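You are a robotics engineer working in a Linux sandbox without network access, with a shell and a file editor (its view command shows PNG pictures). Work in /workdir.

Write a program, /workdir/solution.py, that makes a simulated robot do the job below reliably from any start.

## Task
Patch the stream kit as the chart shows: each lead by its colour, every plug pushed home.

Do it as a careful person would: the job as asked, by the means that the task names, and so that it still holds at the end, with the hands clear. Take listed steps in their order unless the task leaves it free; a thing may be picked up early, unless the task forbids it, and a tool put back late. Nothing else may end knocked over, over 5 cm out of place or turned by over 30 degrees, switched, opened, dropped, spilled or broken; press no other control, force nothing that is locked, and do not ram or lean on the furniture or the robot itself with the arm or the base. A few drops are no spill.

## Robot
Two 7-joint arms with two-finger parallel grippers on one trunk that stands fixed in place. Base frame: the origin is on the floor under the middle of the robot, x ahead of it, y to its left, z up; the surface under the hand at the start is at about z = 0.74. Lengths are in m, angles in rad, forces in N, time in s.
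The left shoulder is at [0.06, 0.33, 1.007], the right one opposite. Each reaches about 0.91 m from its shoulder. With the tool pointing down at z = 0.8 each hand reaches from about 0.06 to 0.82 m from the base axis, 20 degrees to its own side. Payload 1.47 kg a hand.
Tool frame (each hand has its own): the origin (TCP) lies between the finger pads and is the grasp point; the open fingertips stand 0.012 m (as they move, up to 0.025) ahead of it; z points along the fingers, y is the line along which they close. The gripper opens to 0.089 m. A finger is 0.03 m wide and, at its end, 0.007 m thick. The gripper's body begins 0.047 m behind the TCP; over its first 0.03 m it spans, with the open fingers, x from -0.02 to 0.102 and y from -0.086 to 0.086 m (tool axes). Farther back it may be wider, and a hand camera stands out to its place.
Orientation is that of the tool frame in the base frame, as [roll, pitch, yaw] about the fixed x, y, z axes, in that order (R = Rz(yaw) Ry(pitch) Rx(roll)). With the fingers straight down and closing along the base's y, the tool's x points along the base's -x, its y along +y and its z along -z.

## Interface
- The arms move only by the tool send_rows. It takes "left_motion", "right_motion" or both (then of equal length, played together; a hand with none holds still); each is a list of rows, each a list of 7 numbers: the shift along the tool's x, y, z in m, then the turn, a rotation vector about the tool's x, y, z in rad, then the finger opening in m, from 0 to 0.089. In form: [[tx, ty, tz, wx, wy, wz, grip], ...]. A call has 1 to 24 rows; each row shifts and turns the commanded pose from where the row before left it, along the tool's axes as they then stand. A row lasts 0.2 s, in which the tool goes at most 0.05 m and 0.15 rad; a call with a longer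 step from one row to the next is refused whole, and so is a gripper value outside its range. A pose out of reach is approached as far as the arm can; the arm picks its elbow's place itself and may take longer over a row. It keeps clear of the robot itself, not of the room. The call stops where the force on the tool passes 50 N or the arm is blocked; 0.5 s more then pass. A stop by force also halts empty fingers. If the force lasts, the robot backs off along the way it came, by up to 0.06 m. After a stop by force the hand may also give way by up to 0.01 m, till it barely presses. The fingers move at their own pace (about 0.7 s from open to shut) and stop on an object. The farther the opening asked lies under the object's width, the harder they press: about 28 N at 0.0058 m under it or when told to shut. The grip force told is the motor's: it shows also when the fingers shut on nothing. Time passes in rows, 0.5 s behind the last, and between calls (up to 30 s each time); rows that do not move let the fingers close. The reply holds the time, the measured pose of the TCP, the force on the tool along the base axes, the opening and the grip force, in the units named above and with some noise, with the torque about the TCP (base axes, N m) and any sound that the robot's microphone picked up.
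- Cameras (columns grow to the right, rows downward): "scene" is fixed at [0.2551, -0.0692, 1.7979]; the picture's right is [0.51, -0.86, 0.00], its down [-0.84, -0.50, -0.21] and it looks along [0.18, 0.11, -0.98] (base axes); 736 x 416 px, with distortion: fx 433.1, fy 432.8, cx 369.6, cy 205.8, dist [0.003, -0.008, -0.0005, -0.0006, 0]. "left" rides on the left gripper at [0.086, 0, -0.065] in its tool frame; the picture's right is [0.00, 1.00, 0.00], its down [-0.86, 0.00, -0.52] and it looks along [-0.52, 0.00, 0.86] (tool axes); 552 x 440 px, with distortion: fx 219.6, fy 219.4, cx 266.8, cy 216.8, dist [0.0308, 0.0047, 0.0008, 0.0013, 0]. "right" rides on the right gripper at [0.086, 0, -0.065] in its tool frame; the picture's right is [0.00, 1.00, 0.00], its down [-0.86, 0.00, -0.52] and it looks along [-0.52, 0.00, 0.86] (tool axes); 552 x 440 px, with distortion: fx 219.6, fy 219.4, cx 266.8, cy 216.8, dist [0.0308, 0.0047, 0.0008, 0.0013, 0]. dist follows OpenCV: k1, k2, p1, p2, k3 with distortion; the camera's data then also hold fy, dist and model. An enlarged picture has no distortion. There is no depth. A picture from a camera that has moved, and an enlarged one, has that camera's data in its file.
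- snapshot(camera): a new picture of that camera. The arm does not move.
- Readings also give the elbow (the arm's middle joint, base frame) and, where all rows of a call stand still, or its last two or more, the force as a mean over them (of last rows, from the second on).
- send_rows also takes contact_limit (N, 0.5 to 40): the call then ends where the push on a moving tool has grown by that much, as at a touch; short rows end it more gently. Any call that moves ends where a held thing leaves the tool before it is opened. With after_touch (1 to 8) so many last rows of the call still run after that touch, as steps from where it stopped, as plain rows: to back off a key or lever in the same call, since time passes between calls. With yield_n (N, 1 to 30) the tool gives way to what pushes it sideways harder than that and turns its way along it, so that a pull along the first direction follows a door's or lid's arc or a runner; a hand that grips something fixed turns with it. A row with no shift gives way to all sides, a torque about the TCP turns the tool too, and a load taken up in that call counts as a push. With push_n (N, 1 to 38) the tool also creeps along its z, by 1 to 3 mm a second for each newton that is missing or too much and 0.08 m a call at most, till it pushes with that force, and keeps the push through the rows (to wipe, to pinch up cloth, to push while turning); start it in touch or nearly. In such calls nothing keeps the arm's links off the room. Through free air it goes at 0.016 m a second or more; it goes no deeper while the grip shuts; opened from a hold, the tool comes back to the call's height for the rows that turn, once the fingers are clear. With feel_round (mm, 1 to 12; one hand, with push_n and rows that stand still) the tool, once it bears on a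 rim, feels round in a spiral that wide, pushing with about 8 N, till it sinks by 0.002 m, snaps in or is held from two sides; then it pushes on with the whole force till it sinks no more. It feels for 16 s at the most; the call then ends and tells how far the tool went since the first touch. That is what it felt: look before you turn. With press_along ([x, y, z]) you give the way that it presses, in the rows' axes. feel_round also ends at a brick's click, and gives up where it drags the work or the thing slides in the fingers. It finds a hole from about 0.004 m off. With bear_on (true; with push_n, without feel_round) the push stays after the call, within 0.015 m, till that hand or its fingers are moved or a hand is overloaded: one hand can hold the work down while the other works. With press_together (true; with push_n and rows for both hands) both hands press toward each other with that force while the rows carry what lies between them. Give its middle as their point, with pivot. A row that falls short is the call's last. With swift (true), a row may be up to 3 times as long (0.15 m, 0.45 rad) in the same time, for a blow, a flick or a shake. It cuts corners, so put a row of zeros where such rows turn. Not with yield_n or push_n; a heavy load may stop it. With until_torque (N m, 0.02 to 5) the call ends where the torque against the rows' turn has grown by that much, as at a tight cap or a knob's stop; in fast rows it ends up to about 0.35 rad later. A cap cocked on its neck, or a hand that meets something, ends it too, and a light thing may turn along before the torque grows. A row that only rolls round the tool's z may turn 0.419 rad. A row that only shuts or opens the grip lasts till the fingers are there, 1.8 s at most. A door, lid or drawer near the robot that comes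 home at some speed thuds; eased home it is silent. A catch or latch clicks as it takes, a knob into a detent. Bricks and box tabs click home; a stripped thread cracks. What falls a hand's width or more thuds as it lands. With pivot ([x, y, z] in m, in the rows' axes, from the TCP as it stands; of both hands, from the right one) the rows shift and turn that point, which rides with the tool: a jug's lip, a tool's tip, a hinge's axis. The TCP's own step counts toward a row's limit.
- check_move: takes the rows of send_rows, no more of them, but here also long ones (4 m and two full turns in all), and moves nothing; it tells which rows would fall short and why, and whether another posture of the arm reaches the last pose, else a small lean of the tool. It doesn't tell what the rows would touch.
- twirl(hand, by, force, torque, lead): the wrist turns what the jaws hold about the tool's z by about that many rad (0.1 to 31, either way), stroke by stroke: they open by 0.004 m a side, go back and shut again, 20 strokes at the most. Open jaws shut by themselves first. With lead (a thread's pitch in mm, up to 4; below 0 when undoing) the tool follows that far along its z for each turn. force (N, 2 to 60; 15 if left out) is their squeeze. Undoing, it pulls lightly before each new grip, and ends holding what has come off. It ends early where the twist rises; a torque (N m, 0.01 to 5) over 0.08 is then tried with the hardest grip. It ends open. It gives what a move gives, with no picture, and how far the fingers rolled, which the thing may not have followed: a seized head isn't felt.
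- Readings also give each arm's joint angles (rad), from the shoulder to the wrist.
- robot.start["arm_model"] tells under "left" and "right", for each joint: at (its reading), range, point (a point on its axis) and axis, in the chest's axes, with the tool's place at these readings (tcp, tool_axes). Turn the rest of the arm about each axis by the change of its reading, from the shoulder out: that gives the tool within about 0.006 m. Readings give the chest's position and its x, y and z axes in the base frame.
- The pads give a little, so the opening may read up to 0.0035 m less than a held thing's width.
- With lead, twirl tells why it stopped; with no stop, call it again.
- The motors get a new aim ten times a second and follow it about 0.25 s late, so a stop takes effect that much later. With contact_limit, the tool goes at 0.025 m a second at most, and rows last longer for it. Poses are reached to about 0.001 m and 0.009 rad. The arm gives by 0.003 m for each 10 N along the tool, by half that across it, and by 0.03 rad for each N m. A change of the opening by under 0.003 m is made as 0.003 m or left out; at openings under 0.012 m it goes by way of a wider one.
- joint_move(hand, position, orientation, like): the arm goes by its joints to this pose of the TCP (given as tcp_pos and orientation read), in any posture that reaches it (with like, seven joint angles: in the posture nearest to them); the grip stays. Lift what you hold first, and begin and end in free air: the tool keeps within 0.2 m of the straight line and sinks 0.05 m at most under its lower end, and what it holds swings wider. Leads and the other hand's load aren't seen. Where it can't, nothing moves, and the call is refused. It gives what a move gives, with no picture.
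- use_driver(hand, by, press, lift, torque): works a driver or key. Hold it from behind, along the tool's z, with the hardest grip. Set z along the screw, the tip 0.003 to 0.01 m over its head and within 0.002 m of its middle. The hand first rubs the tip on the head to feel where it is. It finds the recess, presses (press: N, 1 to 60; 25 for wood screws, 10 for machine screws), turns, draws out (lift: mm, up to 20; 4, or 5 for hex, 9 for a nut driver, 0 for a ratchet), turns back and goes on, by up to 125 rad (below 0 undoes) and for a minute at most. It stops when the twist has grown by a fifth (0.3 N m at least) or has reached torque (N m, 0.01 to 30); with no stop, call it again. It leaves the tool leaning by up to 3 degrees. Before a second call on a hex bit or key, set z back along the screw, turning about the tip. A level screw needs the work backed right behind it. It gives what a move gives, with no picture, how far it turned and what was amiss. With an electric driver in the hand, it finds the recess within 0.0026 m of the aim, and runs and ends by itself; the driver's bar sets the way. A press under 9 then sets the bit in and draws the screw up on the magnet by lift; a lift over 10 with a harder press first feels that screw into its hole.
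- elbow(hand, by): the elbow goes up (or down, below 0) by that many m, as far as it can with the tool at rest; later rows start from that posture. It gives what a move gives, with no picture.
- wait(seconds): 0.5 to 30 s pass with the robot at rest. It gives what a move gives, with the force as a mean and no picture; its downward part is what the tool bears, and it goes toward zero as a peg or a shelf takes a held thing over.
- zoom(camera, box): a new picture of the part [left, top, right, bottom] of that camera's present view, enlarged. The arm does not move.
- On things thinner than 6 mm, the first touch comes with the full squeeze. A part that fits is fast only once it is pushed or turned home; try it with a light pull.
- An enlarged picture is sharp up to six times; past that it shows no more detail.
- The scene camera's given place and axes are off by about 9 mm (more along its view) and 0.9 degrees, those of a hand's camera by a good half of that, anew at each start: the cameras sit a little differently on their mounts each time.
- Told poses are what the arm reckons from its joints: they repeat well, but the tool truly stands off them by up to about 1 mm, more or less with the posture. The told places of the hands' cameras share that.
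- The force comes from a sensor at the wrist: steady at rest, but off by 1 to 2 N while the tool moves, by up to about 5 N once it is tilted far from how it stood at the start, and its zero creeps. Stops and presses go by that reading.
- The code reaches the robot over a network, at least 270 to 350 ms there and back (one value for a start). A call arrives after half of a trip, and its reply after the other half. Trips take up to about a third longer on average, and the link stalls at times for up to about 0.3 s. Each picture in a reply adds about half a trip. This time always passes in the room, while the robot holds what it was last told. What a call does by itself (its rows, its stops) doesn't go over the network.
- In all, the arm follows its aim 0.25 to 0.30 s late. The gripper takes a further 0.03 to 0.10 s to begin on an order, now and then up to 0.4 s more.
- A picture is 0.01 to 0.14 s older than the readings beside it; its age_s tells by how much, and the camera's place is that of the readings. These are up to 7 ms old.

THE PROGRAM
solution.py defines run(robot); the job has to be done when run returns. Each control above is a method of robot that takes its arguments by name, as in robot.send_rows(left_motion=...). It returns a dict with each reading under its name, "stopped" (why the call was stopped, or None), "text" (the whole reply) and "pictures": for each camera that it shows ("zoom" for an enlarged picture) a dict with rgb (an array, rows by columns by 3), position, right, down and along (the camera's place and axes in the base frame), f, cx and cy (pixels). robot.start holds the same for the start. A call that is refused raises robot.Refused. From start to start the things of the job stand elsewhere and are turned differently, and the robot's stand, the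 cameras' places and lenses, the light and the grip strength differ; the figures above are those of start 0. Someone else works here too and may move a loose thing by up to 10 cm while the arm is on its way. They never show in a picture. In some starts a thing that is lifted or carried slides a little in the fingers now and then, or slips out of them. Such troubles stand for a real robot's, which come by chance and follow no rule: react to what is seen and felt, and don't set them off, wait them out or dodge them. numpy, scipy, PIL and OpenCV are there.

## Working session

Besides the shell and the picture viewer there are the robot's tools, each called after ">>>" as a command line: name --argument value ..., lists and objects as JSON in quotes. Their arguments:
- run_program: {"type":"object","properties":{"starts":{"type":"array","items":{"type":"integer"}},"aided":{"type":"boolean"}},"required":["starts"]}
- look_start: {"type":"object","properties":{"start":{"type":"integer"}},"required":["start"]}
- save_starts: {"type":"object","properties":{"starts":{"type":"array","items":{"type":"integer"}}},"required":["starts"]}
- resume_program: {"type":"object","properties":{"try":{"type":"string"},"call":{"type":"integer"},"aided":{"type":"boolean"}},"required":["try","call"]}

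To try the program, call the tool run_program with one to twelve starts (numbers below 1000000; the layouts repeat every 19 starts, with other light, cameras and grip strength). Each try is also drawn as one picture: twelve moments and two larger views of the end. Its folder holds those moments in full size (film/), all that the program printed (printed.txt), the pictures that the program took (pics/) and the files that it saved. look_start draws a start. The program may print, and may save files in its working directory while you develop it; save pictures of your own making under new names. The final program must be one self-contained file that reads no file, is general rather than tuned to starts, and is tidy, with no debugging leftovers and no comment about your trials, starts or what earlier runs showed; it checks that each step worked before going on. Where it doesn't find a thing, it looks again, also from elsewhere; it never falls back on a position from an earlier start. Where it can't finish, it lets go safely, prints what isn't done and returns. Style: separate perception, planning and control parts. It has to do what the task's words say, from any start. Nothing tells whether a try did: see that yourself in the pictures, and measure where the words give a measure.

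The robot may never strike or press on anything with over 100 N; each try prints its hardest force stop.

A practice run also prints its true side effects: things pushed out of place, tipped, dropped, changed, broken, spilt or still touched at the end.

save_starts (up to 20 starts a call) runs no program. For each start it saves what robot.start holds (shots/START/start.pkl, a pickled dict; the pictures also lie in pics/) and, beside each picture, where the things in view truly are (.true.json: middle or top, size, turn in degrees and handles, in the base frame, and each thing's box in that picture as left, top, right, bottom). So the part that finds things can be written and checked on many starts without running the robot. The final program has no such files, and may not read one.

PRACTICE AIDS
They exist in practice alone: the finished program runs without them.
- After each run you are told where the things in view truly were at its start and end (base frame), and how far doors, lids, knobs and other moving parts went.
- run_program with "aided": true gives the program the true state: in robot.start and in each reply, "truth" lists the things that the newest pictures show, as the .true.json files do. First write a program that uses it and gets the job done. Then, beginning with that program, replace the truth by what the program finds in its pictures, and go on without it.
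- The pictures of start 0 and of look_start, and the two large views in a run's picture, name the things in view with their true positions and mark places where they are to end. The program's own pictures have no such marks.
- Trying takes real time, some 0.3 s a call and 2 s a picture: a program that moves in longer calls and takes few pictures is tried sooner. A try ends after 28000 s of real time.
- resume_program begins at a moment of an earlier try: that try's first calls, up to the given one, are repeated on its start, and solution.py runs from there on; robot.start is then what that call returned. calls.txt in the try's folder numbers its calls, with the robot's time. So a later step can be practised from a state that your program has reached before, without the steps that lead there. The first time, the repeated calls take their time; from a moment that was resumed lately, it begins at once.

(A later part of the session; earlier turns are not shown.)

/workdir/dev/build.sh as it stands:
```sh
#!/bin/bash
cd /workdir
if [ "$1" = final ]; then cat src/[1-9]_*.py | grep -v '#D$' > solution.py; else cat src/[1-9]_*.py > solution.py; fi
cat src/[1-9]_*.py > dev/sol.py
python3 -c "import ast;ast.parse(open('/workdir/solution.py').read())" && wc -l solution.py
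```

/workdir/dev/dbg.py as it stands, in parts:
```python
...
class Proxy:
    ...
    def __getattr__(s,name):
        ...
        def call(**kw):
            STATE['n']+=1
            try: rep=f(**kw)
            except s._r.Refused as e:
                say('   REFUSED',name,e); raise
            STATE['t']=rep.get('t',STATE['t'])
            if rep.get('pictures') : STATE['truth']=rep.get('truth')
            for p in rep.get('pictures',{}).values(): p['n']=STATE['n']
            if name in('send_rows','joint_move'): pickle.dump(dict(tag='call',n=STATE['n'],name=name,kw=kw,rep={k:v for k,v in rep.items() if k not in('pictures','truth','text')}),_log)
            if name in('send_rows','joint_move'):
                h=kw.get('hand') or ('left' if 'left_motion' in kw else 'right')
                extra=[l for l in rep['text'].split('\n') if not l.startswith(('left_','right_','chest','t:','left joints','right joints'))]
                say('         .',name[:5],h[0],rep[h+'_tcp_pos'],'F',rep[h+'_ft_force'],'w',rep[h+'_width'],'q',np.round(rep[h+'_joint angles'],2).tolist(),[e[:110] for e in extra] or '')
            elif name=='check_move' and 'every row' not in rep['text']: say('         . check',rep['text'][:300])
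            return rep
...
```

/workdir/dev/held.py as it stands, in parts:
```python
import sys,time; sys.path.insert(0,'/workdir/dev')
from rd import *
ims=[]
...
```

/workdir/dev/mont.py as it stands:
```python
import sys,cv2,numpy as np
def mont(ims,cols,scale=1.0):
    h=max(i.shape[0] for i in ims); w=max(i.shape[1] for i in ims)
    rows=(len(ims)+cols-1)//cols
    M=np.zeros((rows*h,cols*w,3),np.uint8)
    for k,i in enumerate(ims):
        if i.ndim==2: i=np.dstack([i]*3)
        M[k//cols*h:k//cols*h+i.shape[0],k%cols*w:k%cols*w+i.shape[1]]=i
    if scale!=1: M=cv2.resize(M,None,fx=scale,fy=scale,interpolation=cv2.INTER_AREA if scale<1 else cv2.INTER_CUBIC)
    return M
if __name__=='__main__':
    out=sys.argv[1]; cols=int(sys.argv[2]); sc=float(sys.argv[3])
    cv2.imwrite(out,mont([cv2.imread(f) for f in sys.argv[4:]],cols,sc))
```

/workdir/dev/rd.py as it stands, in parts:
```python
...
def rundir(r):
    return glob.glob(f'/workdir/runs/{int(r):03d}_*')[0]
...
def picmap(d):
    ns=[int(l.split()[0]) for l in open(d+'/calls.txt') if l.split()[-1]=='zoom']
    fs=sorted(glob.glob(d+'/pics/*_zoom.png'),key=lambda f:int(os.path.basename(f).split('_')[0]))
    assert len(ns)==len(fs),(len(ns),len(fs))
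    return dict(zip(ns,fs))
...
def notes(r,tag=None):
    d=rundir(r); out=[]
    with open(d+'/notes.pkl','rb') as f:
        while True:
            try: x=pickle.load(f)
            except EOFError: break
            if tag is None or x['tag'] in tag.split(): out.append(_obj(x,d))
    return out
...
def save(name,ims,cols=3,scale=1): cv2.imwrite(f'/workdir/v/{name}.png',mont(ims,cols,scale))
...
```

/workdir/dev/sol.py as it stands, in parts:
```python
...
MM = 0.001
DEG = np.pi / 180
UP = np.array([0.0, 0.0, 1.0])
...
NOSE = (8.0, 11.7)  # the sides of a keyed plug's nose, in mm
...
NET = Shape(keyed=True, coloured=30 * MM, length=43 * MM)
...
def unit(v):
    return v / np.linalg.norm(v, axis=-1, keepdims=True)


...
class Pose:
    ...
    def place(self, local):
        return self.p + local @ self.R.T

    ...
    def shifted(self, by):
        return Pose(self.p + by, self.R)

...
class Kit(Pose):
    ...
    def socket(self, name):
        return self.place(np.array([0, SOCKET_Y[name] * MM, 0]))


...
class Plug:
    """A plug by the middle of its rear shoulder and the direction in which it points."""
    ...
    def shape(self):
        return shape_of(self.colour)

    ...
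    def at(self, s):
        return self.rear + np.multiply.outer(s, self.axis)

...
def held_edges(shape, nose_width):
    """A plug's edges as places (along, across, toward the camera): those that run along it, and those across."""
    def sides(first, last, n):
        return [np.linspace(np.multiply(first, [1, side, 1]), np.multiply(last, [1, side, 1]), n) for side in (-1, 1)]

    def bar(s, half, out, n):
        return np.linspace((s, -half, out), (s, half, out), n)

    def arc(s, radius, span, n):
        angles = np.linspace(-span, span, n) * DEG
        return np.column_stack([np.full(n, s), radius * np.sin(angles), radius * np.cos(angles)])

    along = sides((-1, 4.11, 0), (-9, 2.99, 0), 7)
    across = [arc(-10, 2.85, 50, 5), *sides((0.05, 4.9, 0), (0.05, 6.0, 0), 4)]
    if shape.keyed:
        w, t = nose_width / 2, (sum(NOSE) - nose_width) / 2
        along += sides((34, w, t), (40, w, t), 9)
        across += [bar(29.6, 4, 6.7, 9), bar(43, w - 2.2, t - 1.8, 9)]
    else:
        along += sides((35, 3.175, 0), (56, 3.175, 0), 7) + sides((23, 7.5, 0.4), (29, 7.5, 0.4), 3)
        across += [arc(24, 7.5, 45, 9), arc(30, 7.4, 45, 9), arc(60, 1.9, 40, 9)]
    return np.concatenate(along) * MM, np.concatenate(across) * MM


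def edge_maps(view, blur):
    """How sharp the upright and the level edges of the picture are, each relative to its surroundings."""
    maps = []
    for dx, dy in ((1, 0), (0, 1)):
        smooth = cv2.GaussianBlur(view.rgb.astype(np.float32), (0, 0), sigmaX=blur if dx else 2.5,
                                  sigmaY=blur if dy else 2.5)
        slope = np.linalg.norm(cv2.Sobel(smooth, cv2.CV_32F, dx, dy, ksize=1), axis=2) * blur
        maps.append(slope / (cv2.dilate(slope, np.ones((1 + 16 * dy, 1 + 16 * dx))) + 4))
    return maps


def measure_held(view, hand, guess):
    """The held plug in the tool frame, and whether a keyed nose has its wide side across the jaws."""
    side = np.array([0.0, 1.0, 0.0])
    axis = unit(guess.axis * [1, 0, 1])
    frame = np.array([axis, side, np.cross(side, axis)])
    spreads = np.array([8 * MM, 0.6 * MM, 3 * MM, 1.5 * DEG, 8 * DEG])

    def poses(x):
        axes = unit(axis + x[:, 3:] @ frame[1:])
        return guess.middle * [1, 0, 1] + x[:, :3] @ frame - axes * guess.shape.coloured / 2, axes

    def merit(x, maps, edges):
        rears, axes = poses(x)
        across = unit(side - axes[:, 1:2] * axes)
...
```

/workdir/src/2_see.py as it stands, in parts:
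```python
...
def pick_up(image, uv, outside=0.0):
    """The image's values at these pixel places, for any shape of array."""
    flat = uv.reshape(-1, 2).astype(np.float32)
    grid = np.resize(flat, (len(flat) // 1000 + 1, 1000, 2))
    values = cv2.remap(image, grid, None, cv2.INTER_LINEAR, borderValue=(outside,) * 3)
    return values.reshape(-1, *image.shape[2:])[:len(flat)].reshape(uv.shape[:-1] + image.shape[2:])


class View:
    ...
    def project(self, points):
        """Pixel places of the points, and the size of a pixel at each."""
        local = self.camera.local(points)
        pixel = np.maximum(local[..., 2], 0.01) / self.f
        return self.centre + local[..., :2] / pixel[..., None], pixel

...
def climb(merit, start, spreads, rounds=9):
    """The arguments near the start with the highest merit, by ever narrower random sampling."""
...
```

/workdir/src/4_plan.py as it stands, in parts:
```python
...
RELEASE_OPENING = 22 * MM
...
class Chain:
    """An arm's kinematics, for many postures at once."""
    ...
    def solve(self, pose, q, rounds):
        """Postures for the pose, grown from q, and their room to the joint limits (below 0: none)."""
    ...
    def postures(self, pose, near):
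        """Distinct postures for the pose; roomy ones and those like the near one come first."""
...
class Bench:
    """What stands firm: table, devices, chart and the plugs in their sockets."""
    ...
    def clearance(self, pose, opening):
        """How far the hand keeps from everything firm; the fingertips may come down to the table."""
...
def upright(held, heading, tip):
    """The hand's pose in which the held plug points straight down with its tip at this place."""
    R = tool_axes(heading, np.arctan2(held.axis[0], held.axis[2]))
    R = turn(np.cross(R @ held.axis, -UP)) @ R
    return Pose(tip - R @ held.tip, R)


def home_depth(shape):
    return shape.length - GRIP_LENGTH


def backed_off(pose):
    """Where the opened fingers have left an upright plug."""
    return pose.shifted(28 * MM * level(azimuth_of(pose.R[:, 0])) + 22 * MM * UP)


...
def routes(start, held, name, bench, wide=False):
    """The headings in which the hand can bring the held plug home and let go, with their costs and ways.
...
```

View /workdir/v/a.png

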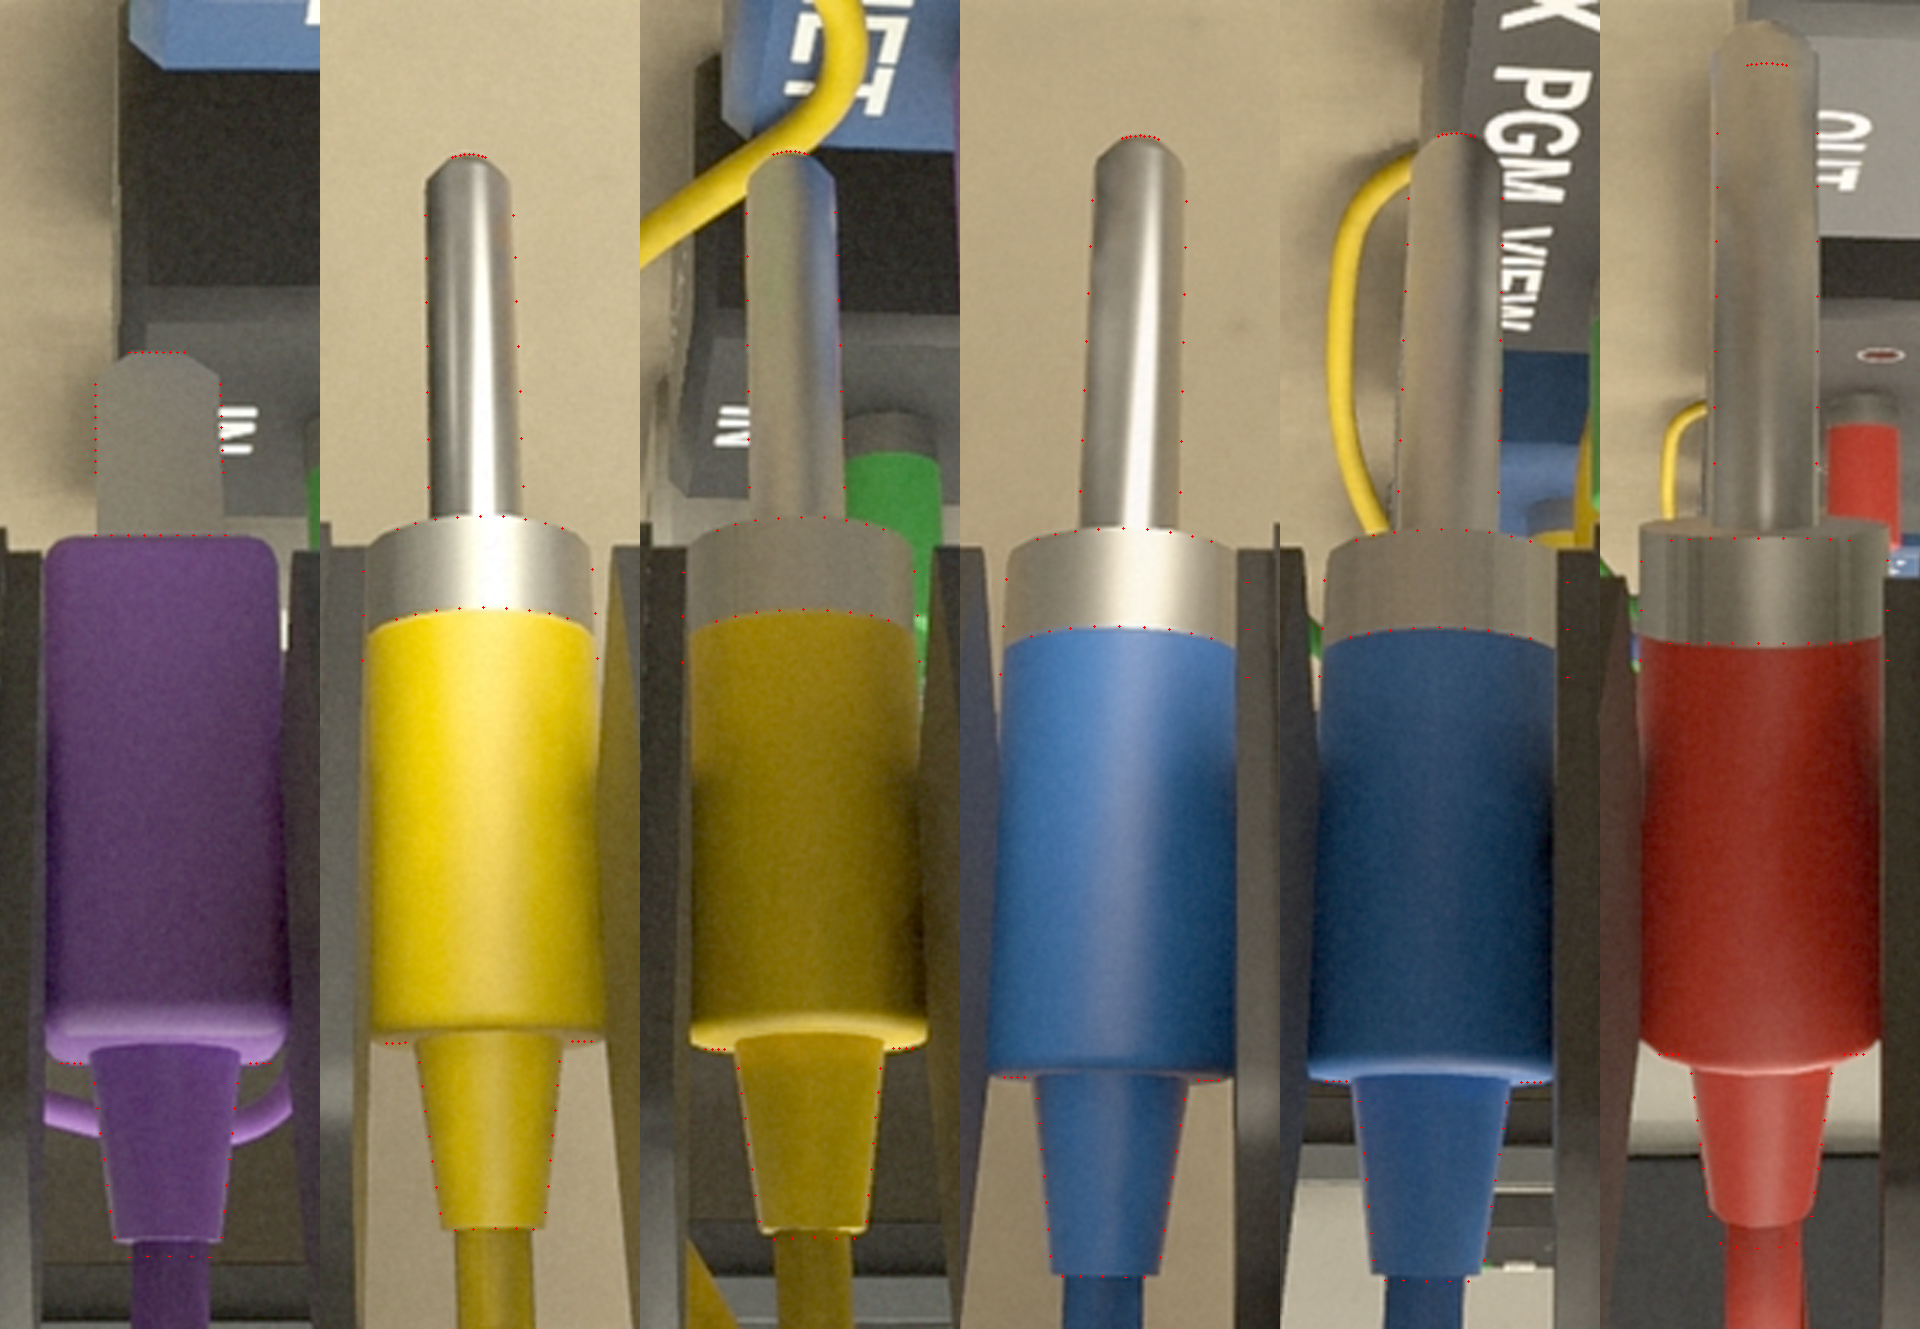

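```bash
cd /workdir; cp -r src src_v1; cat > src/3_hold.py <<'E'
# ---- The plug in the fingers ----

PINCH = 7 * MM  # where along a plug the pads hold it


def held_edges(shape, nose_width):
    """A plug's edges as places (along, across, toward the camera): those that run along it, and those across."""
    def sides(first, last, n):
        return [np.linspace(np.multiply(first, [1, side, 1]), np.multiply(last, [1, side, 1]), n) for side in (-1, 1)]

    def bar(s, half, out, n):
        return np.linspace((s, -half, out), (s, half, out), n)

    def arc(s, radius, span, n):
        angles = np.linspace(-span, span, n) * DEG
        return np.column_stack([np.full(n, s), radius * np.sin(angles), radius * np.cos(angles)])

    along = sides((-1, 4.11, 0), (-9, 2.99, 0), 7)
    across = [arc(-10, 2.85, 80, 7)]
    if shape.keyed:
        w, t = nose_width / 2, (sum(NOSE) - nose_width) / 2
        along += sides((34, w, t), (40, w, t), 7) + sides((24, 7.3, 6.7), (28, 7.3, 6.7), 4)
        across += [bar(29.6, 4, 6.7, 9), bar(43, w - 2.2, t - 1.8, 9), *sides((0, 4.9, 0), (0, 6, 0), 3)]
    else:
        along += sides((35, 3.175, 0), (56, 3.175, 0), 8) + sides((23, 7.3, 0.4), (29, 7.3, 0.4), 4)
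        across += [arc(24, 7.4, 45, 9), arc(30, 7.3, 45, 7), arc(60, 1.9, 40, 9), *sides((0, 4.9, 4), (0, 6, 2), 3)]
    return np.concatenate(along) * MM, np.concatenate(across) * MM


def edge_maps(view, blur):
    """How sharp the upright and the level edges of the picture are, each relative to its surroundings."""
    maps = []
    for dx, dy in ((1, 0), (0, 1)):
        smooth = cv2.GaussianBlur(view.rgb.astype(np.float32), (0, 0), sigmaX=blur if dx else 2.5,
                                  sigmaY=blur if dy else 2.5)
        slope = np.linalg.norm(cv2.Sobel(smooth, cv2.CV_32F, dx, dy, ksize=1), axis=2) * blur
        maps.append(slope / (cv2.dilate(slope, np.ones((1 + 16 * dy, 1 + 16 * dx))) + 4))
    return maps


def measure_held(view, hand, guess):
    """The held plug in the tool frame, and whether a keyed nose has its wide side across the jaws.

    One picture tells little about the plug's distance and slant, so these stay as guessed unless the
    picture clearly shows that it has slipped.
    """
    side = np.array([0.0, 1.0, 0.0])
    axis = unit(guess.axis * [1, 0, 1])
    frame = np.array([axis, side, np.cross(side, axis)])
    spreads = np.array([10 * MM, 0.7 * MM, 5 * MM, 1.5 * DEG, 20 * DEG])

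    def poses(x):
        axes = unit(axis + x[:, 3:] @ frame[1:])
        return guess.at(PINCH) * [1, 0, 1] + x[:, :3] @ frame - PINCH * axes, axes

    def merit(x, maps, edges):
        rears, axes = poses(x)
        across = unit(side - axes[:, 1:2] * axes)
        frames = np.stack([axes, across, np.cross(across, axes)], 1)
        sharpness = [pick_up(image, view.project(hand.place(rears[:, None] + places @ frames))[0]).mean(1)
                     for image, places in zip(maps, edges)]
        return np.mean(sharpness, 0) - 0.015 * np.square(x / spreads).sum(1)

    coarse, fine = edge_maps(view, 2.0), edge_maps(view, 0.8)
    fits = []
    for nose_width, slipped in product(NOSE if guess.shape.keyed else NOSE[:1], (0, 1)):
        edges = held_edges(guess.shape, nose_width)
        grid = np.array(list(product(np.arange(-14, 14.1, 0.5) * MM, np.array([-0.6, 0, 0.6]) * MM,
                                     np.arange(-6, 6.1, 2) * MM if slipped else [0], [0],
                                     np.arange(-30, 30.1, 2) * DEG if slipped else [0])))
        x, freedom = grid[merit(grid, coarse, edges).argmax()], np.array([1, 1, 0.01 + slipped, 1, 0.01 + slipped])
        for maps, reach in ((coarse, 1), (fine, 0.5)):
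            x, score = climb(lambda trials: merit(trials, maps, edges), x,
                             reach * freedom * [0.8 * MM, 0.4 * MM, 1.5 * MM, DEG, 2 * DEG], 10)
        rears, axes = poses(x[None])
        say('      fit', slipped, nose_width, round(score, 2), (x / [MM, MM, MM, DEG, DEG]).round(1))  #D
        fits.append((Plug(guess.colour, rears[0], axes[0], score - 0.15 * slipped), nose_width == max(NOSE)))
    return max(fits, key=lambda fit: fit[0].score)


E
dev/build.sh; cd dev; sed -i 's/^from rd import \*/from rd import *\nimport dbg; dbg.QUIET[0]=False/' held.py; python3 held.py 21 | cut -c1-200
```

```text
1577 solution.py
      fit 0 8.0 0.84 [ 0.3  0.2  0.0  0.0 -0.0]
      fit 1 8.0 0.85 [ 0.3  0.1  0.6  0.1 -2.1]
      fit 0 11.7 0.66 [ 0.3  0.2  0.0  0.2  0.0]
      fit 1 11.7 0.67 [ 0.3  0.1  0.5  0.1  0.2]
21 156 lifted  purple  0.84 0 ang 37 tilt 90 prior [ 0.3 -0.1 -0.0 -0.4] fit [ 0.6  0.1 -0.0 -0.4]
      fit 0 8.0 0.68 [ 0.2  0.5  0.2 -0.1  0.1]
      fit 1 8.0 0.71 [ 0.3  0.5  0.3 -0.1  2.3]
      fit 0 11.7 0.57 [ 0.2  0.5  0.2 -0.1  0.1]
      fit 1 11.7 0.52 [ -0.1   0.5   3.1  -0.2 -11.8]
21 160 carried purple  0.68 0 ang 37 tilt  1 prior [ 0.0 -0.2  0.1 -0.7] fit [ 0.3  0.3 -0.2 -0.6]
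      fit 0 8.0 0.7 [ 0.1  0.4  0.2 -0.0  0.0]
      fit 1 8.0 0.76 [ 0.1  0.4  0.4 -0.1  1.9]
      fit 0 11.7 0.51 [ 0.0  0.4  0.1 -0.2  0.0]
      fit 1 11.7 0.52 [ 0.1  0.4  0.7 -0.0  4.7]
21 163 hover   purple  0.70 0 ang 37 tilt  1 prior [ 0.5 -0.4 -0.0 -0.8] fit [ 0.7  0.0 -0.3 -0.8]
      fit 0 8.0 0.67 [ 0.4  0.3  0.1 -0.3 -0.1]
      fit 1 8.0 0.7 [ 0.2  0.3  1.0 -0.3 -0.9]
21 196 lifted  green   0.67 0 ang 30 tilt 90 prior [ 0.7  0.1  0.5 -0.1] fit [ 1.1  0.3  0.4 -0.2]
      fit 0 8.0 0.7 [ 0.7  0.4  0.1 -0.3  0.1]
      fit 1 8.0 0.74 [ 0.2  0.3  1.5 -0.3 -0.3]
21 200 carried green   0.70 0 ang 30 tilt  1 prior [-0.0  0.7  1.3 -0.9] fit [ 0.6  1.0  1.1 -0.7]
      fit 0 8.0 0.67 [ 0.6  0.3  0.1 -0.3  0.2]
      fit 1 8.0 0.72 [ 0.1  0.2  1.6 -0.3 -0.3]
21 203 hover   green   0.67 0 ang 30 tilt  1 prior [-0.1  0.8  1.0 -0.9] fit [ 0.5  1.0  0.8 -0.7]
      fit 0 8.0 0.51 [ 1.3  0.2  0.0  0.3  0.0]
      fit 1 8.0 0.59 [  1.8   0.2   0.7   0.5 -10.6]
      fit 0 11.7 0.68 [ 1.3  0.2  0.0 -0.2  0.0]
      fit 1 11.7 0.79 [ 0.8  0.1  2.3  0.1 -6.1]
21 236 lifted  purple  0.68 1 ang 30 tilt 90 prior [-1.1  0.5  0.1 -0.4] fit [ 0.1  0.6  0.0 -0.5]
      fit 0 8.0 0.75 [-0.7  0.4  0.1  0.3 -0.1]
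      fit 1 8.0 0.78 [-1.0  0.3  1.5  0.5 -3.2]
      fit 0 11.7 0.55 [-0.7 -0.2  0.1 -1.7  0.1]
      fit 1 11.7 0.58 [-0.7  0.6  0.2  1.1  1.4]
21 283 lifted  purple  0.75 0 ang 30 tilt 90 prior [ 1.2  0.5  0.3 -0.3] fit [ 0.5  0.9  0.2 -0.2]
      fit 0 8.0 0.55 [-0.6  0.1  0.3 -0.1  0.1]
      fit 1 8.0 0.68 [-1.2 -0.0  2.0 -0.0  2.2]
      fit 0 11.7 0.5 [-0.6  0.1  0.4 -0.3  0.2]
      fit 1 11.7 0.6 [-1.5  0.1  2.8  0.2  5.6]
21 287 carried purple  0.55 0 ang 30 tilt  0 prior [ 1.4  0.1  0.2  0.1] fit [ 0.8  0.1 -0.1  0.1]
      fit 0 8.0 0.56 [-0.9 -0.3  0.2 -0.2  0.1]
      fit 1 8.0 0.69 [-0.8 -0.3  0.3 -0.2  3.0]
      fit 0 11.7 0.43 [-0.9 -0.4  0.1 -0.5  0.1]
      fit 1 11.7 0.48 [-0.7 -0.3  0.2 -0.6  6.4]
21 290 hover   purple  0.56 0 ang 30 tilt  0 prior [ 1.6  1.1 -0.6  0.1] fit [ 0.8  0.7 -0.8  0.2]
      fit 0 8.0 0.66 [ 0.2  0.1 -0.0 -0.3 -0.3]
      fit 1 8.0 0.74 [-0.0  0.1  1.2 -0.2 -1.8]
21 322 lifted  yellow  0.66 0 ang 31 tilt 90 prior [ 0.8  0.2  0.4 -0.5] fit [ 1.0  0.2  0.5 -0.2]
      fit 0 8.0 0.67 [-0.6  0.4  0.3 -0.3 -0.0]
      fit 1 8.0 0.71 [-0.7  0.3  1.5 -0.2 -1.2]
21 325 carried yellow  0.67 0 ang 31 tilt  0 prior [ 0.7  0.1  0.5  0.3] fit [ 0.1  0.4  0.2  0.5]
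      fit 0 8.0 0.63 [-0.4  0.1  0.2 -0.4  0.0]
      fit 1 8.0 0.7 [-0.6  0.0  1.7 -0.3 -1.4]
21 328 hover   yellow  0.63 0 ang 31 tilt  0 prior [ 1.4  1.1 -0.2  0.2] fit [ 1.0  1.1 -0.4  0.3]
      fit 0 8.0 0.71 [-0.8 -0.1 -0.2  1.5 -0.0]
      fit 1 8.0 0.79 [-0.7 -0.1 -1.0  1.5 -0.3]
21 361 lifted  green   0.71 0 ang 42 tilt 81 prior [ 1.1 -0.3 -0.9 -0.6] fit [ 0.3  0.1 -0.7 -0.6]
      fit 0 8.0 0.65 [-0.5  0.2 -0.2  1.5 -0.1]
      fit 1 8.0 0.68 [-0.1  0.1  1.7  1.3  7.1]
21 364 carried green   0.65 0 ang 42 tilt  2 prior [ 1.2 -0.7 -0.8 -1.8] fit [ 0.7 -0.1 -0.5 -0.3]
      fit 0 8.0 0.69 [-0.7  0.2 -0.2  1.4 -0.0]
      fit 1 8.0 0.72 [-0.6  0.2 -0.8  1.4  0.1]
21 367 hover   green   0.69 0 ang 42 tilt  2 prior [ 1.6  0.2 -0.9 -1.7] fit [ 0.9  0.8 -0.6 -0.8]
      fit 0 8.0 0.67 [ 2.3  0.0 -0.2  0.2 -0.5]
      fit 1 8.0 0.74 [ 2.1 -0.0  0.7  0.3 -1.8]
21 399 lifted  yellow  0.67 0 ang 31 tilt 90 prior [-1.2  0.8 -0.4 -0.7] fit [ 1.1  0.9  0.0 -0.2]
      fit 0 8.0 0.66 [ 2.2  0.1  0.0 -0.0 -0.3]
      fit 1 8.0 0.69 [ 2.2  0.1  0.4 -0.2  4.8]
21 402 carried yellow  0.66 0 ang 31 tilt  0 prior [-1.5  0.0 -0.4  0.3] fit [ 0.7  0.1 -0.3  0.4]
      fit 0 8.0 0.67 [ 2.0  0.1  0.1 -0.2 -0.4]
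      fit 1 8.0 0.72 [ 1.9  0.0  1.3 -0.1 -1.5]
21 405 hover   yellow  0.67 0 ang 31 tilt  0 prior [-1.5  0.5 -0.6  0.2] fit [ 0.5  0.6 -0.6  0.6]
      fit 0 8.0 0.56 [-1.2  0.4  0.1  0.3 -0.2]
      fit 1 8.0 0.7 [-1.2  0.5  1.9  0.2 -2.2]
21 440 lifted  blue    0.56 0 ang 35 tilt 87 prior [ 3.6 -0.3  0.8  1.3] fit [ 2.4  0.2  0.8  1.1]
      fit 0 8.0 0.56 [-1.2 -0.5  0.2  0.3  0.3]
      fit 1 8.0 0.63 [-2.1 -0.3  3.4  0.3 -1.3]
21 444 carried blue    0.56 0 ang 35 tilt  1 prior [ 4.3  0.2  0.5 -0.5] fit [ 3.0 -0.2  0.2 -0.8]
      fit 0 8.0 0.58 [-1.0 -0.9  0.2  0.8  0.1]
      fit 1 8.0 0.64 [-1.9 -0.6  3.4  0.4 -1.4]
21 447 hover   blue    0.58 0 ang 35 tilt  0 prior [ 3.4  0.3  0.6  0.3] fit [ 2.4 -0.3  0.4  0.9]
      fit 0 8.0 0.62 [ 0.1 -0.0  0.4  0.6  0.3]
      fit 1 8.0 0.7 [-0.3  0.0  2.1  0.6 -0.8]
21 482 lifted  blue    0.62 0 ang 30 tilt 91 prior [ 2.2 -0.3  1.7 -1.2] fit [ 2.3 -0.2  1.2 -1.5]
      fit 0 8.0 0.55 [-0.0 -0.4  0.2  0.4  0.3]
      fit 1 8.0 0.67 [-1.3 -0.1  3.6  0.1 -0.5]
21 485 carried blue    0.55 0 ang 30 tilt  1 prior [ 2.8 -0.3  0.4 -0.7] fit [ 2.7 -0.6  0.1 -0.3]
      fit 0 8.0 0.46 [ 0.0 -0.1  0.1 -1.5  0.1]
      fit 1 8.0 0.69 [-1.2 -0.2  3.5 -1.1  1.0]
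21 488 hover   blue    0.54 0 ang 30 tilt  3 prior [ 2.8  0.5  1.7 -2.7] fit [ 1.6  0.0 -2.0 -1.3]
      fit 0 8.0 0.62 [-0.7  0.3 -0.0 -0.6 -0.4]
      fit 1 8.0 0.73 [-0.7  0.4  1.3 -0.7 -2.1]
21 524 lifted  blue    0.62 0 ang 38 tilt 90 prior [ 3.1 -0.1  1.2 -1.1] fit [ 2.4 -0.0  1.3 -0.6]
      fit 0 8.0 0.59 [-0.5 -0.7  0.1 -0.4  0.1]
      fit 1 8.0 0.7 [-1.2 -0.4  3.0 -0.7 -1.2]
21 527 carried blue    0.59 0 ang 38 tilt  1 prior [ 3.4  0.6  0.2 -0.7] fit [ 2.9 -0.2  0.0 -0.9]
      fit 0 8.0 0.47 [-1.5  0.1  0.1 -2.0  0.1]
      fit 1 8.0 0.47 [-3.8 -0.4 -2.9  0.2 26.3]
21 530 hover   blue    0.47 0 ang 38 tilt  3 prior [ 4.0 -0.3  1.3 -2.8] fit [ 2.5 -0.8  1.2 -0.9]
      fit 0 8.0 0.61 [-0.4  1.3  0.2  0.4 -0.2]
      fit 1 8.0 0.53 [-0.3  1.1  2.9 -1.3  6.6]
21 593 lifted  blue    0.61 0 ang 38 tilt 90 prior [ 2.2 -0.2  0.8 -0.9] fit [ 1.8  1.2  0.7 -0.7]
      fit 0 8.0 0.61 [-0.3 -1.0  0.3  0.1  0.1]
      fit 1 8.0 0.72 [-1.0 -0.7  2.9 -0.1 -1.1]
21 596 carried blue    0.61 0 ang 38 tilt  0 prior [ 2.6  0.6  0.3  0.2] fit [ 2.3 -0.4 -0.0  0.3]
      fit 0 8.0 0.55 [-0.5 -0.3  0.1 -1.4  0.1]
      fit 1 8.0 0.76 [-1.0 -0.2  2.7 -1.3  0.5]
21 599 hover   blue    0.61 0 ang 38 tilt  2 prior [ 2.9  0.6  0.1 -1.7] fit [ 1.8 -0.0 -2.7 -0.4]
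      fit 0 8.0 0.56 [ 1.0 -0.2  0.0 -0.7 -0.0]
      fit 1 8.0 0.58 [ 0.9 -0.2  0.3 -0.9 -2.0]
21 658 lifted  blue    0.56 0 ang 42 tilt 77 prior [ 1.5 -0.4 -1.0  2.7] fit [ 2.5 -0.9 -1.1  2.7]
      fit 0 8.0 0.56 [ 0.0 -0.4  0.1  0.9 -0.3]
      fit 1 8.0 0.67 [-0.2 -0.4  1.7  1.1 -1.8]
21 661 carried blue    0.56 0 ang 42 tilt  2 prior [ 2.6 -0.0 -1.2 -1.6] fit [ 2.6 -0.1 -1.2 -1.4]
      fit 0 8.0 0.52 [-0.8  0.1  0.3 -1.4 -0.0]
      fit 1 8.0 0.54 [-1.2  0.4  0.5 -0.4 -9.5]
21 664 hover   blue    0.52 0 ang 42 tilt  3 prior [ 2.6  0.8 -1.2 -2.6] fit [ 1.8  0.5 -1.5 -1.4]
      fit 0 8.0 0.69 [-0.6 -0.7  0.2 -1.0 -0.1]
      fit 1 8.0 0.8 [-0.6 -0.7  1.5 -1.1 -1.5]
21 696 lifted  red     0.69 0 ang 38 tilt 90 prior [ 2.4  0.1  1.0 -0.5] fit [ 1.8 -0.9  0.8 -0.4]
      fit 0 8.0 0.57 [-0.2 -0.6  0.2 -0.5 -0.0]
      fit 1 8.0 0.76 [-0.8 -0.4  3.2 -0.6  3.3]
21 700 carried red     0.61 0 ang 38 tilt  0 prior [ 3.1 -0.2  0.8  0.2] fit [ 2.5 -0.8 -3.2  3.3]
      fit 0 8.0 0.64 [-0.9 -0.4  0.3 -0.7  0.1]
      fit 1 8.0 0.73 [-1.4 -0.3  2.5 -0.7 -1.1]
21 703 hover   red     0.64 0 ang 38 tilt  0 prior [ 3.6 -0.2  0.5  0.2] fit [ 2.7 -0.8  0.2  0.5]
      fit 0 8.0 0.67 [ 2.4  0.5  0.2 -1.2 -0.2]
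      fit 1 8.0 0.76 [ 2.3  0.6  1.3 -1.3 -1.5]
21 760 lifted  blue    0.67 0 ang 44 tilt 90 prior [-0.6  0.9  1.3 -0.3] fit [ 1.8  1.0  1.2 -0.1]
      fit 0 8.0 0.46 [ 1.9 -0.6  0.2 -1.5  0.1]
      fit 1 8.0 0.71 [ 1.5 -0.6  2.9 -1.3 -0.6]
21 764 carried blue    0.56 0 ang 44 tilt  1 prior [-0.8  0.4  0.6 -0.6] fit [ 0.7 -0.6 -2.1  0.0]
      fit 0 8.0 0.54 [ 1.9 -0.5  0.2 -1.1  0.1]
      fit 1 8.0 0.78 [ 1.5 -0.4  2.6 -1.2 -0.9]
21 767 hover   blue    0.63 0 ang 44 tilt  1 prior [-0.3  0.3  0.3 -0.6] fit [ 1.2 -0.5 -2.0  0.8]
      fit 0 8.0 0.7 [ 1.2 -0.4  0.1 -0.1 -0.2]
      fit 1 8.0 0.79 [ 1.2 -0.4  0.8 -0.2 -1.6]
21 851 lifted  red     0.70 0 ang 45 tilt 90 prior [ 0.5 -0.2  1.2 -0.5] fit [ 1.7 -0.6  1.2 -0.3]
      fit 0 8.0 0.45 [-0.5 -0.5 -0.1 -0.6  0.1]
      fit 1 8.0 0.68 [ 0.4 -0.4  2.0 -0.4 13.1]
21 855 carried red     0.53 0 ang 45 tilt 14 prior [  1.9   0.0   4.0 -13.8] fit [ 2.2 -0.5 -1.6 -1.0]
      fit 0 8.0 0.43 [-0.4 -0.4 -0.0 -0.5  0.1]
      fit 1 8.0 0.72 [ 0.6 -0.2  1.8 -0.4 13.0]
21 858 hover   red     0.57 0 ang 45 tilt 14 prior [  2.3  -0.2   4.0 -13.9] fit [ 2.8 -0.5 -1.3 -1.1]
      fit 0 8.0 0.56 [ 0.0 -0.0  0.2 -0.4 -0.2]
      fit 1 8.0 0.67 [-0.2  0.0  0.2 -0.5 -4.9]
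21 898 lifted  red     0.56 0 ang 45 tilt 82 prior [ 2.1 -0.6  0.4  1.7] fit [ 2.1 -0.7  0.2  1.5]
      fit 0 8.0 0.46 [-1.9 -0.3 -0.1 -0.0  0.1]
      fit 1 8.0 0.64 [-0.9 -0.3  1.1  0.1 10.4]
21 901 carried red     0.49 0 ang 45 tilt 12 prior [  3.1   0.0   2.6 -11.7] fit [ 2.2 -0.2 -1.3 -1.6]
      fit 0 8.0 0.47 [-2.1 -0.4 -0.2 -0.4  0.0]
      fit 1 8.0 0.59 [-1.3 -0.5 -2.6 -0.3  4.8]
21 904 hover   red     0.47 0 ang 45 tilt 12 prior [  2.6  -0.3   2.6 -11.7] fit [  0.5  -0.9   2.7 -11.8]
median [ 1.6  0.1  0.4 -0.6  1.7 -0.0 -0.0 -0.4] 
std    [ 1.5  0.4  1.1  3.6  0.9  0.6  1.2  1.9]
```

```bash
cd /workdir; grep -E '^\[(84[6-9]|85[0-9]|89[5-9]|90[0-5]) ' runs/021_start0/dbg.txt | grep send_ | cut -c1-200; cat > dev/t1.py <<'E'
from rd import *
pm=picmap(rundir(21))
ims=[]
for n in (841,884,886,888,930,932,934,951,953,955,958,967):
    if n in pm:
        im=cv2.imread(pm[n]); cv2.putText(im,str(n),(5,25),0,0.9,(255,255,255),2); ims.append(im)
save('a',ims[:12],4,0.8)
for x in notes(21,'call'):
    if x['n'] in (853,854): print(x['n'],len(x['kw']['left_motion']))
x=notes(21,'held')[-1]
for t in x['truth']:
    if 'lead' in t['name']: print(t)
E
cd dev; python3 t1.py
```

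```text
[846 1844.5]          . send_ l [0.4769, 0.1967, 0.7856] F [1.0, -0.3, 0.8] w 0.0382 q [0.44, 0.52, 0.2, 2.01, -0.81, 1.27, 2.63] ['stops so far: 21, the hardest at 94 N']
[847 1846.2]          . send_ l [0.4769, 0.1967, 0.7686] F [0.8, -0.2, 0.1] w 0.0382 q [0.44, 0.55, 0.2, 2.01, -0.83, 1.24, 2.66] ['stops so far: 21, the hardest at 94 N']
[848 1848.2]          . send_ l [0.481, 0.1961, 0.7689] F [0.8, -0.7, 0.3] w 0.0148 q [0.44, 0.56, 0.19, 1.99, -0.82, 1.24, 2.65] ['stops so far: 21, the hardest at 94 N']
[850 1852.3]          . send_ l [0.4804, 0.1964, 0.8283] F [1.1, -0.1, 0.2] w 0.0148 q [0.44, 0.43, 0.21, 2.0, -0.77, 1.33, 2.56] ['stops so far: 21, the hardest at 94 N']
[853 1868.3]          . send_ l [0.5129, 0.3907, 0.9067] F [0.6, -1.1, -0.1] w 0.0148 q [-0.1, 0.25, -0.4, 2.03, 0.82, 1.36, 0.78] ['stops so far: 21, the hardest at 94 N']
[854 1870.4]          . send_ l [0.5293, 0.3907, 0.8862] F [0.3, -0.9, 0.2] w 0.0148 q [-0.1, 0.33, -0.38, 1.99, 0.86, 1.34, 0.75] ['stops so far: 21, the hardest at 94 N']
[857 1874.5]          . send_ l [0.5592, 0.3907, 0.8548] F [0.5, -0.7, 0.1] w 0.0148 q [-0.12, 0.47, -0.35, 1.88, 0.9, 1.33, 0.74] ['stops so far: 21, the hardest at 94 N']
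[859 1876.4]          . send_ l [0.5593, 0.3904, 0.8487] F [0.0, -0.3, -0.2] w 0.0148 q [-0.12, 0.48, -0.35, 1.88, 0.91, 1.32, 0.72] ['stops so far: 21, the hardest at 94 N']
[895 1961.2]          . send_ l [0.5534, 0.2996, 0.8179] F [0.5, -0.3, 0.0] w 0.0148 q [0.27, 0.55, 0.03, 1.79, -0.58, 1.27, 2.46] ['stops so far: 21, the hardest at 94 N']
[897 1965.3]          . send_ l [0.5535, 0.2989, 0.8783] F [0.7, -0.7, -0.5] w 0.0148 q [0.28, 0.46, 0.03, 1.75, -0.56, 1.39, 2.4] ['stops so far: 21, the hardest at 94 N']
[900 1977.5]          . send_ l [0.5292, 0.3894, 0.8854] F [0.6, -0.9, -0.4] w 0.0148 q [-0.22, 0.32, -0.25, 1.99, 0.83, 1.32, 0.77] ['stops so far: 21, the hardest at 94 N']
[903 1981.5]          . send_ l [0.5599, 0.3904, 0.8539] F [0.5, -0.6, -0.2] w 0.0148 q [-0.22, 0.46, -0.22, 1.88, 0.87, 1.3, 0.75] ['stops so far: 21, the hardest at 94 N']
[905 1983.4]          . send_ l [0.5585, 0.3899, 0.8482] F [0.1, -0.3, -0.5] w 0.0148 q [-0.23, 0.47, -0.22, 1.88, 0.88, 1.3, 0.74] ['stops so far: 21, the hardest at 94 N']
853 24
854 2
{'name': 'red lead', 'centre': [0.528, 0.161, 0.822], 'corners': [[0.565, 0.038, 0.845], [0.556, 0.336, 0.799], [0.556, 0.336, 0.799], [0.537, 0.047, 0.841]], 'top_z': 0.851}
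{'name': 'blue lead', 'centre': [0.44, 0.051, 0.784], 'corners': [[0.562, 0.041, 0.84], [0.342, 0.142, 0.747], [0.363, 0.046, 0.743], [0.562, 0.041, 0.846]], 'top_z': 0.858}
{'name': 'yellow lead', 'centre': [0.551, -0.14, 0.805], 'corners': [[0.561, -0.208, 0.83], [0.562, -0.04, 0.823], [0.562, -0.04, 0.823], [0.532, -0.197, 0.789]], 'top_z': 0.851}
{'name': 'green lead', 'centre': [0.524, -0.226, 0.812], 'corners': [[0.556, -0.336, 0.847], [0.562, -0.08, 0.823], [0.562, -0.08, 0.823], [0.52, -0.326, 0.815]], 'top_z': 0.85}
{'name': 'purple lead', 'centre': [0.502, -0.332, 0.829], 'corners': [[0.562, -0.435, 0.823], [0.562, -0.223, 0.823], [0.438, -0.311, 0.799], [0.441, -0.35, 0.789]], 'top_z': 0.855}
```

View /workdir/v/a.png

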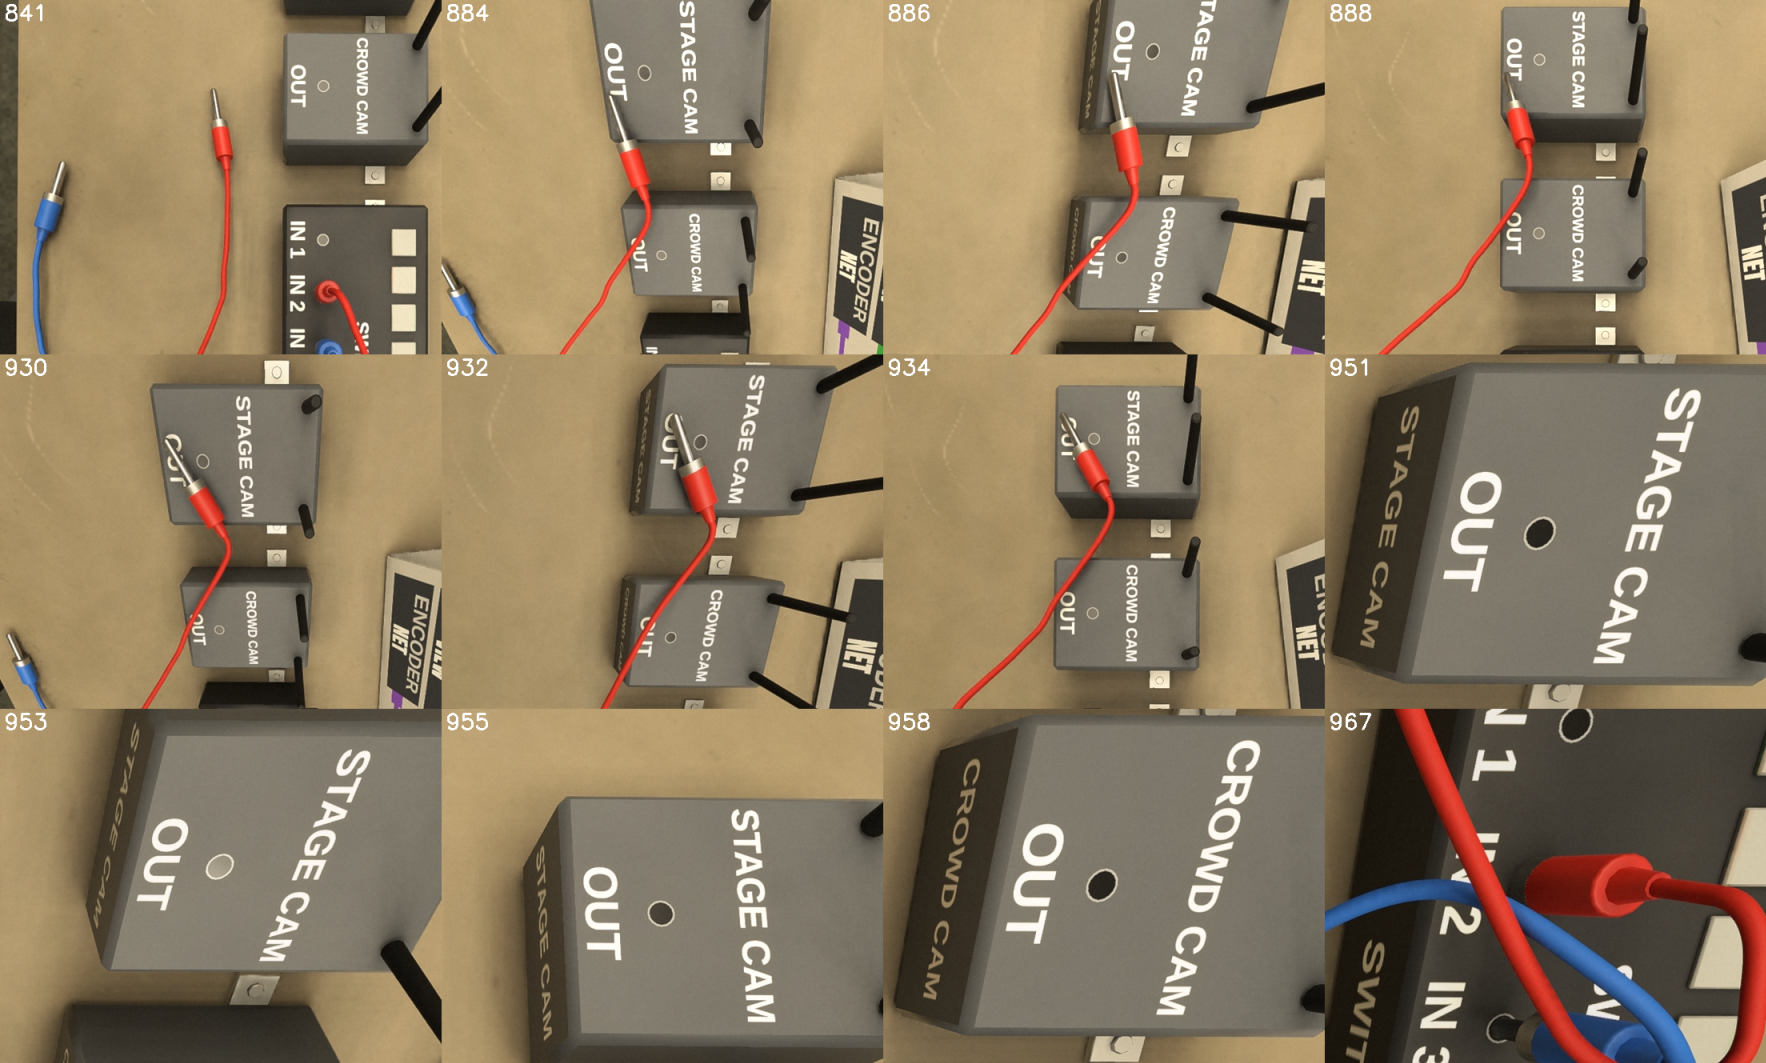

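```bash
cd /workdir; grep -E '^\[(23[5-9]|24[01]) ' runs/021_start0/dbg.txt | cut -c1-250; cat > dev/t1.py <<'E'
from rd import *
st=notes(21,'start')[0]['start']
chest=Pose(np.array(st['chest position']),np.array(st['chest axes']).T)
ch={s:Chain(st['arm_model'][s],chest) for s in ('left','right')}
print(ch['right'].low,ch['right'].high)
x=[x for x in notes(21,'held') if x['view'].n==236][0]
q=np.array([c for c in notes(21,'call') if c['n']==235][0]['rep']['right_joint angles'])
bench=Bench(x['kit'],{'MODEM NET','SCREEN IN'})
held=x['held']
for name in ('ENCODER NET','MODEM NET'):
  if name=='MODEM NET': bench=Bench(x['kit'],set())
  for h in (180,0):
    tip=bench.kit.socket(name)-home_depth(held.shape)*UP
    home=upright(held,h*DEG,tip+3*MM*UP)
    print(name,h,[round(bench.clearance(p,RELEASE_OPENING),4) for p in (home,backed_off(home),home.shifted(0.04*UP))])
    for s in ch:
        P=ch[s].postures(home,q); print(s,P.round(2),ch[s].solve(home,P,5)[1] if len(P) else '')
bench=Bench(x['kit'],{'MODEM NET','SCREEN IN'})
for heading,cost,way in routes(x['hand'],held,'ENCODER NET',bench,True):
    qq=q[None]
    for pose in along(way,0.1,0.45):
        qq,room=ch['right'].solve(pose,qq,9); print(pose.p,qq.round(2),room.round(2))
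E
cd dev; python3 t1.py
```

```text
[235  533.2]          . send_ r [0.3456, -0.1976, 0.8272] F [-0.3, 0.6, -0.1] w 0.0151 q [1.78, -1.15, -1.83, 2.33, -0.26, 1.23, -1.92] 
[236  533.2]    held lifted 0.79 True dtip [-0.9837  0.1251  1.1671] dang -6.1
[237  539.9]          . send_ r [0.3471, -0.1977, 0.8276] F [-0.3, 0.8, -0.1] w 0.0151 q [1.79, -1.14, -1.83, 2.32, -0.26, 1.23, -1.92] 
[238  543.4]          . send_ r [0.3462, -0.1981, 0.7672] F [-0.2, 0.8, 0.2] w 0.0151 q [1.87, -1.21, -1.98, 2.29, -0.35, 1.15, -1.97] 
[240  545.3]          . send_ r [0.3461, -0.198, 0.7673] F [-0.1, 0.7, 0.3] w 0.0248 q [1.87, -1.21, -1.98, 2.29, -0.35, 1.15, -1.97] 
[241  550.3]          . send_ r [0.3457, -0.1977, 0.8679] F [-0.5, 0.6, -0.3] w 0.0248 q [1.73, -1.11, -1.72, 2.33, -0.2, 1.29, -1.88] 
[241  550.3] SETBACK the arm cannot bring the plug to its socket like this
[241  550.3] ===== ENCODER NET
[-3.0543 -2.0246 -3.0543 -0.0524 -3.0543  0.31   -3.0543] [3.0543 2.0595 3.0543 3.1591 3.0543 3.1067 3.0543]
ENCODER NET 180 [np.float64(0.0078), np.float64(0.0349), np.float64(0.0478)]
left [[ 1.11  0.9  -0.25  1.29 -0.38  0.7  -1.9 ]] [0.3987]
right [[ 1.93 -1.03 -1.65  2.41 -1.83  0.96 -1.74]
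 [ 1.75  1.09 -1.43  2.4   1.74  0.72  2.33]
 [-1.14  0.72  1.36  2.39 -1.72  0.67 -1.67]] [0.6518 0.4081 0.3763]
ENCODER NET 0 [np.float64(-0.0534), np.float64(-0.0748), np.float64(-0.0414)]
left [] 
right [[ 0.27  0.83 -0.16  1.23  0.18  1.61  0.09]] [1.2282]
MODEM NET 180 [np.float64(0.0078), np.float64(0.0349), np.float64(0.0478)]
left [] 
right [[ 1.38 -1.22 -1.66  2.41 -1.79  0.84 -2.34]
 [ 1.17  0.76 -1.39  2.4   1.74  0.71  1.69]
 [-1.74  1.08  1.43  2.4  -1.74  0.72 -2.31]] [0.5363 0.3957 0.4089]
MODEM NET 0 [np.float64(-0.0534), np.float64(-0.0748), np.float64(-0.0414)]
left [] 
right [[ 2.33 -1.45 -1.57  1.15 -1.26  2.12  0.4 ]
 [ 0.01  0.84 -0.27  1.24  0.09  1.6  -0.24]] [0.5669 1.2212]
[ 0.3456 -0.1976  0.9005] [[ 1.69 -1.14 -1.62  2.32 -0.18  1.34 -1.82]] [0.84]
[ 0.3376 -0.1941  0.9083] [[ 1.58 -0.94 -1.36  2.45 -0.28  1.24 -1.94]] [0.71]
[ 0.3296 -0.1906  0.9162] [[ 1.26 -0.75 -0.92  2.63 -0.3   1.07 -2.1 ]] [0.53]
[ 0.3216 -0.1871  0.924 ] [[ 0.92 -0.8  -0.43  2.83 -0.4   0.9  -2.13]] [0.33]
[ 0.3137 -0.1836  0.9319] [[ 0.77 -0.98 -0.07  3.02 -0.58  0.77 -2.06]] [0.14]
[ 0.3884 -0.2024  0.9319] [[ 0.68 -0.69 -0.27  2.88 -0.77  0.56 -2.13]] [0.25]
[ 0.4631 -0.2211  0.9319] [[ 0.72 -0.43 -0.46  2.7  -0.82  0.42 -2.21]] [0.11]
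[ 0.5131 -0.2211  0.8719] [[ 0.62 -0.07 -0.47  2.59 -0.87  0.31 -2.15]] [-1.]
[ 0.5431 -0.2211  0.8219] [[ 0.24  0.16 -0.13  2.45 -1.2   0.31 -1.84]] [-1.]
```

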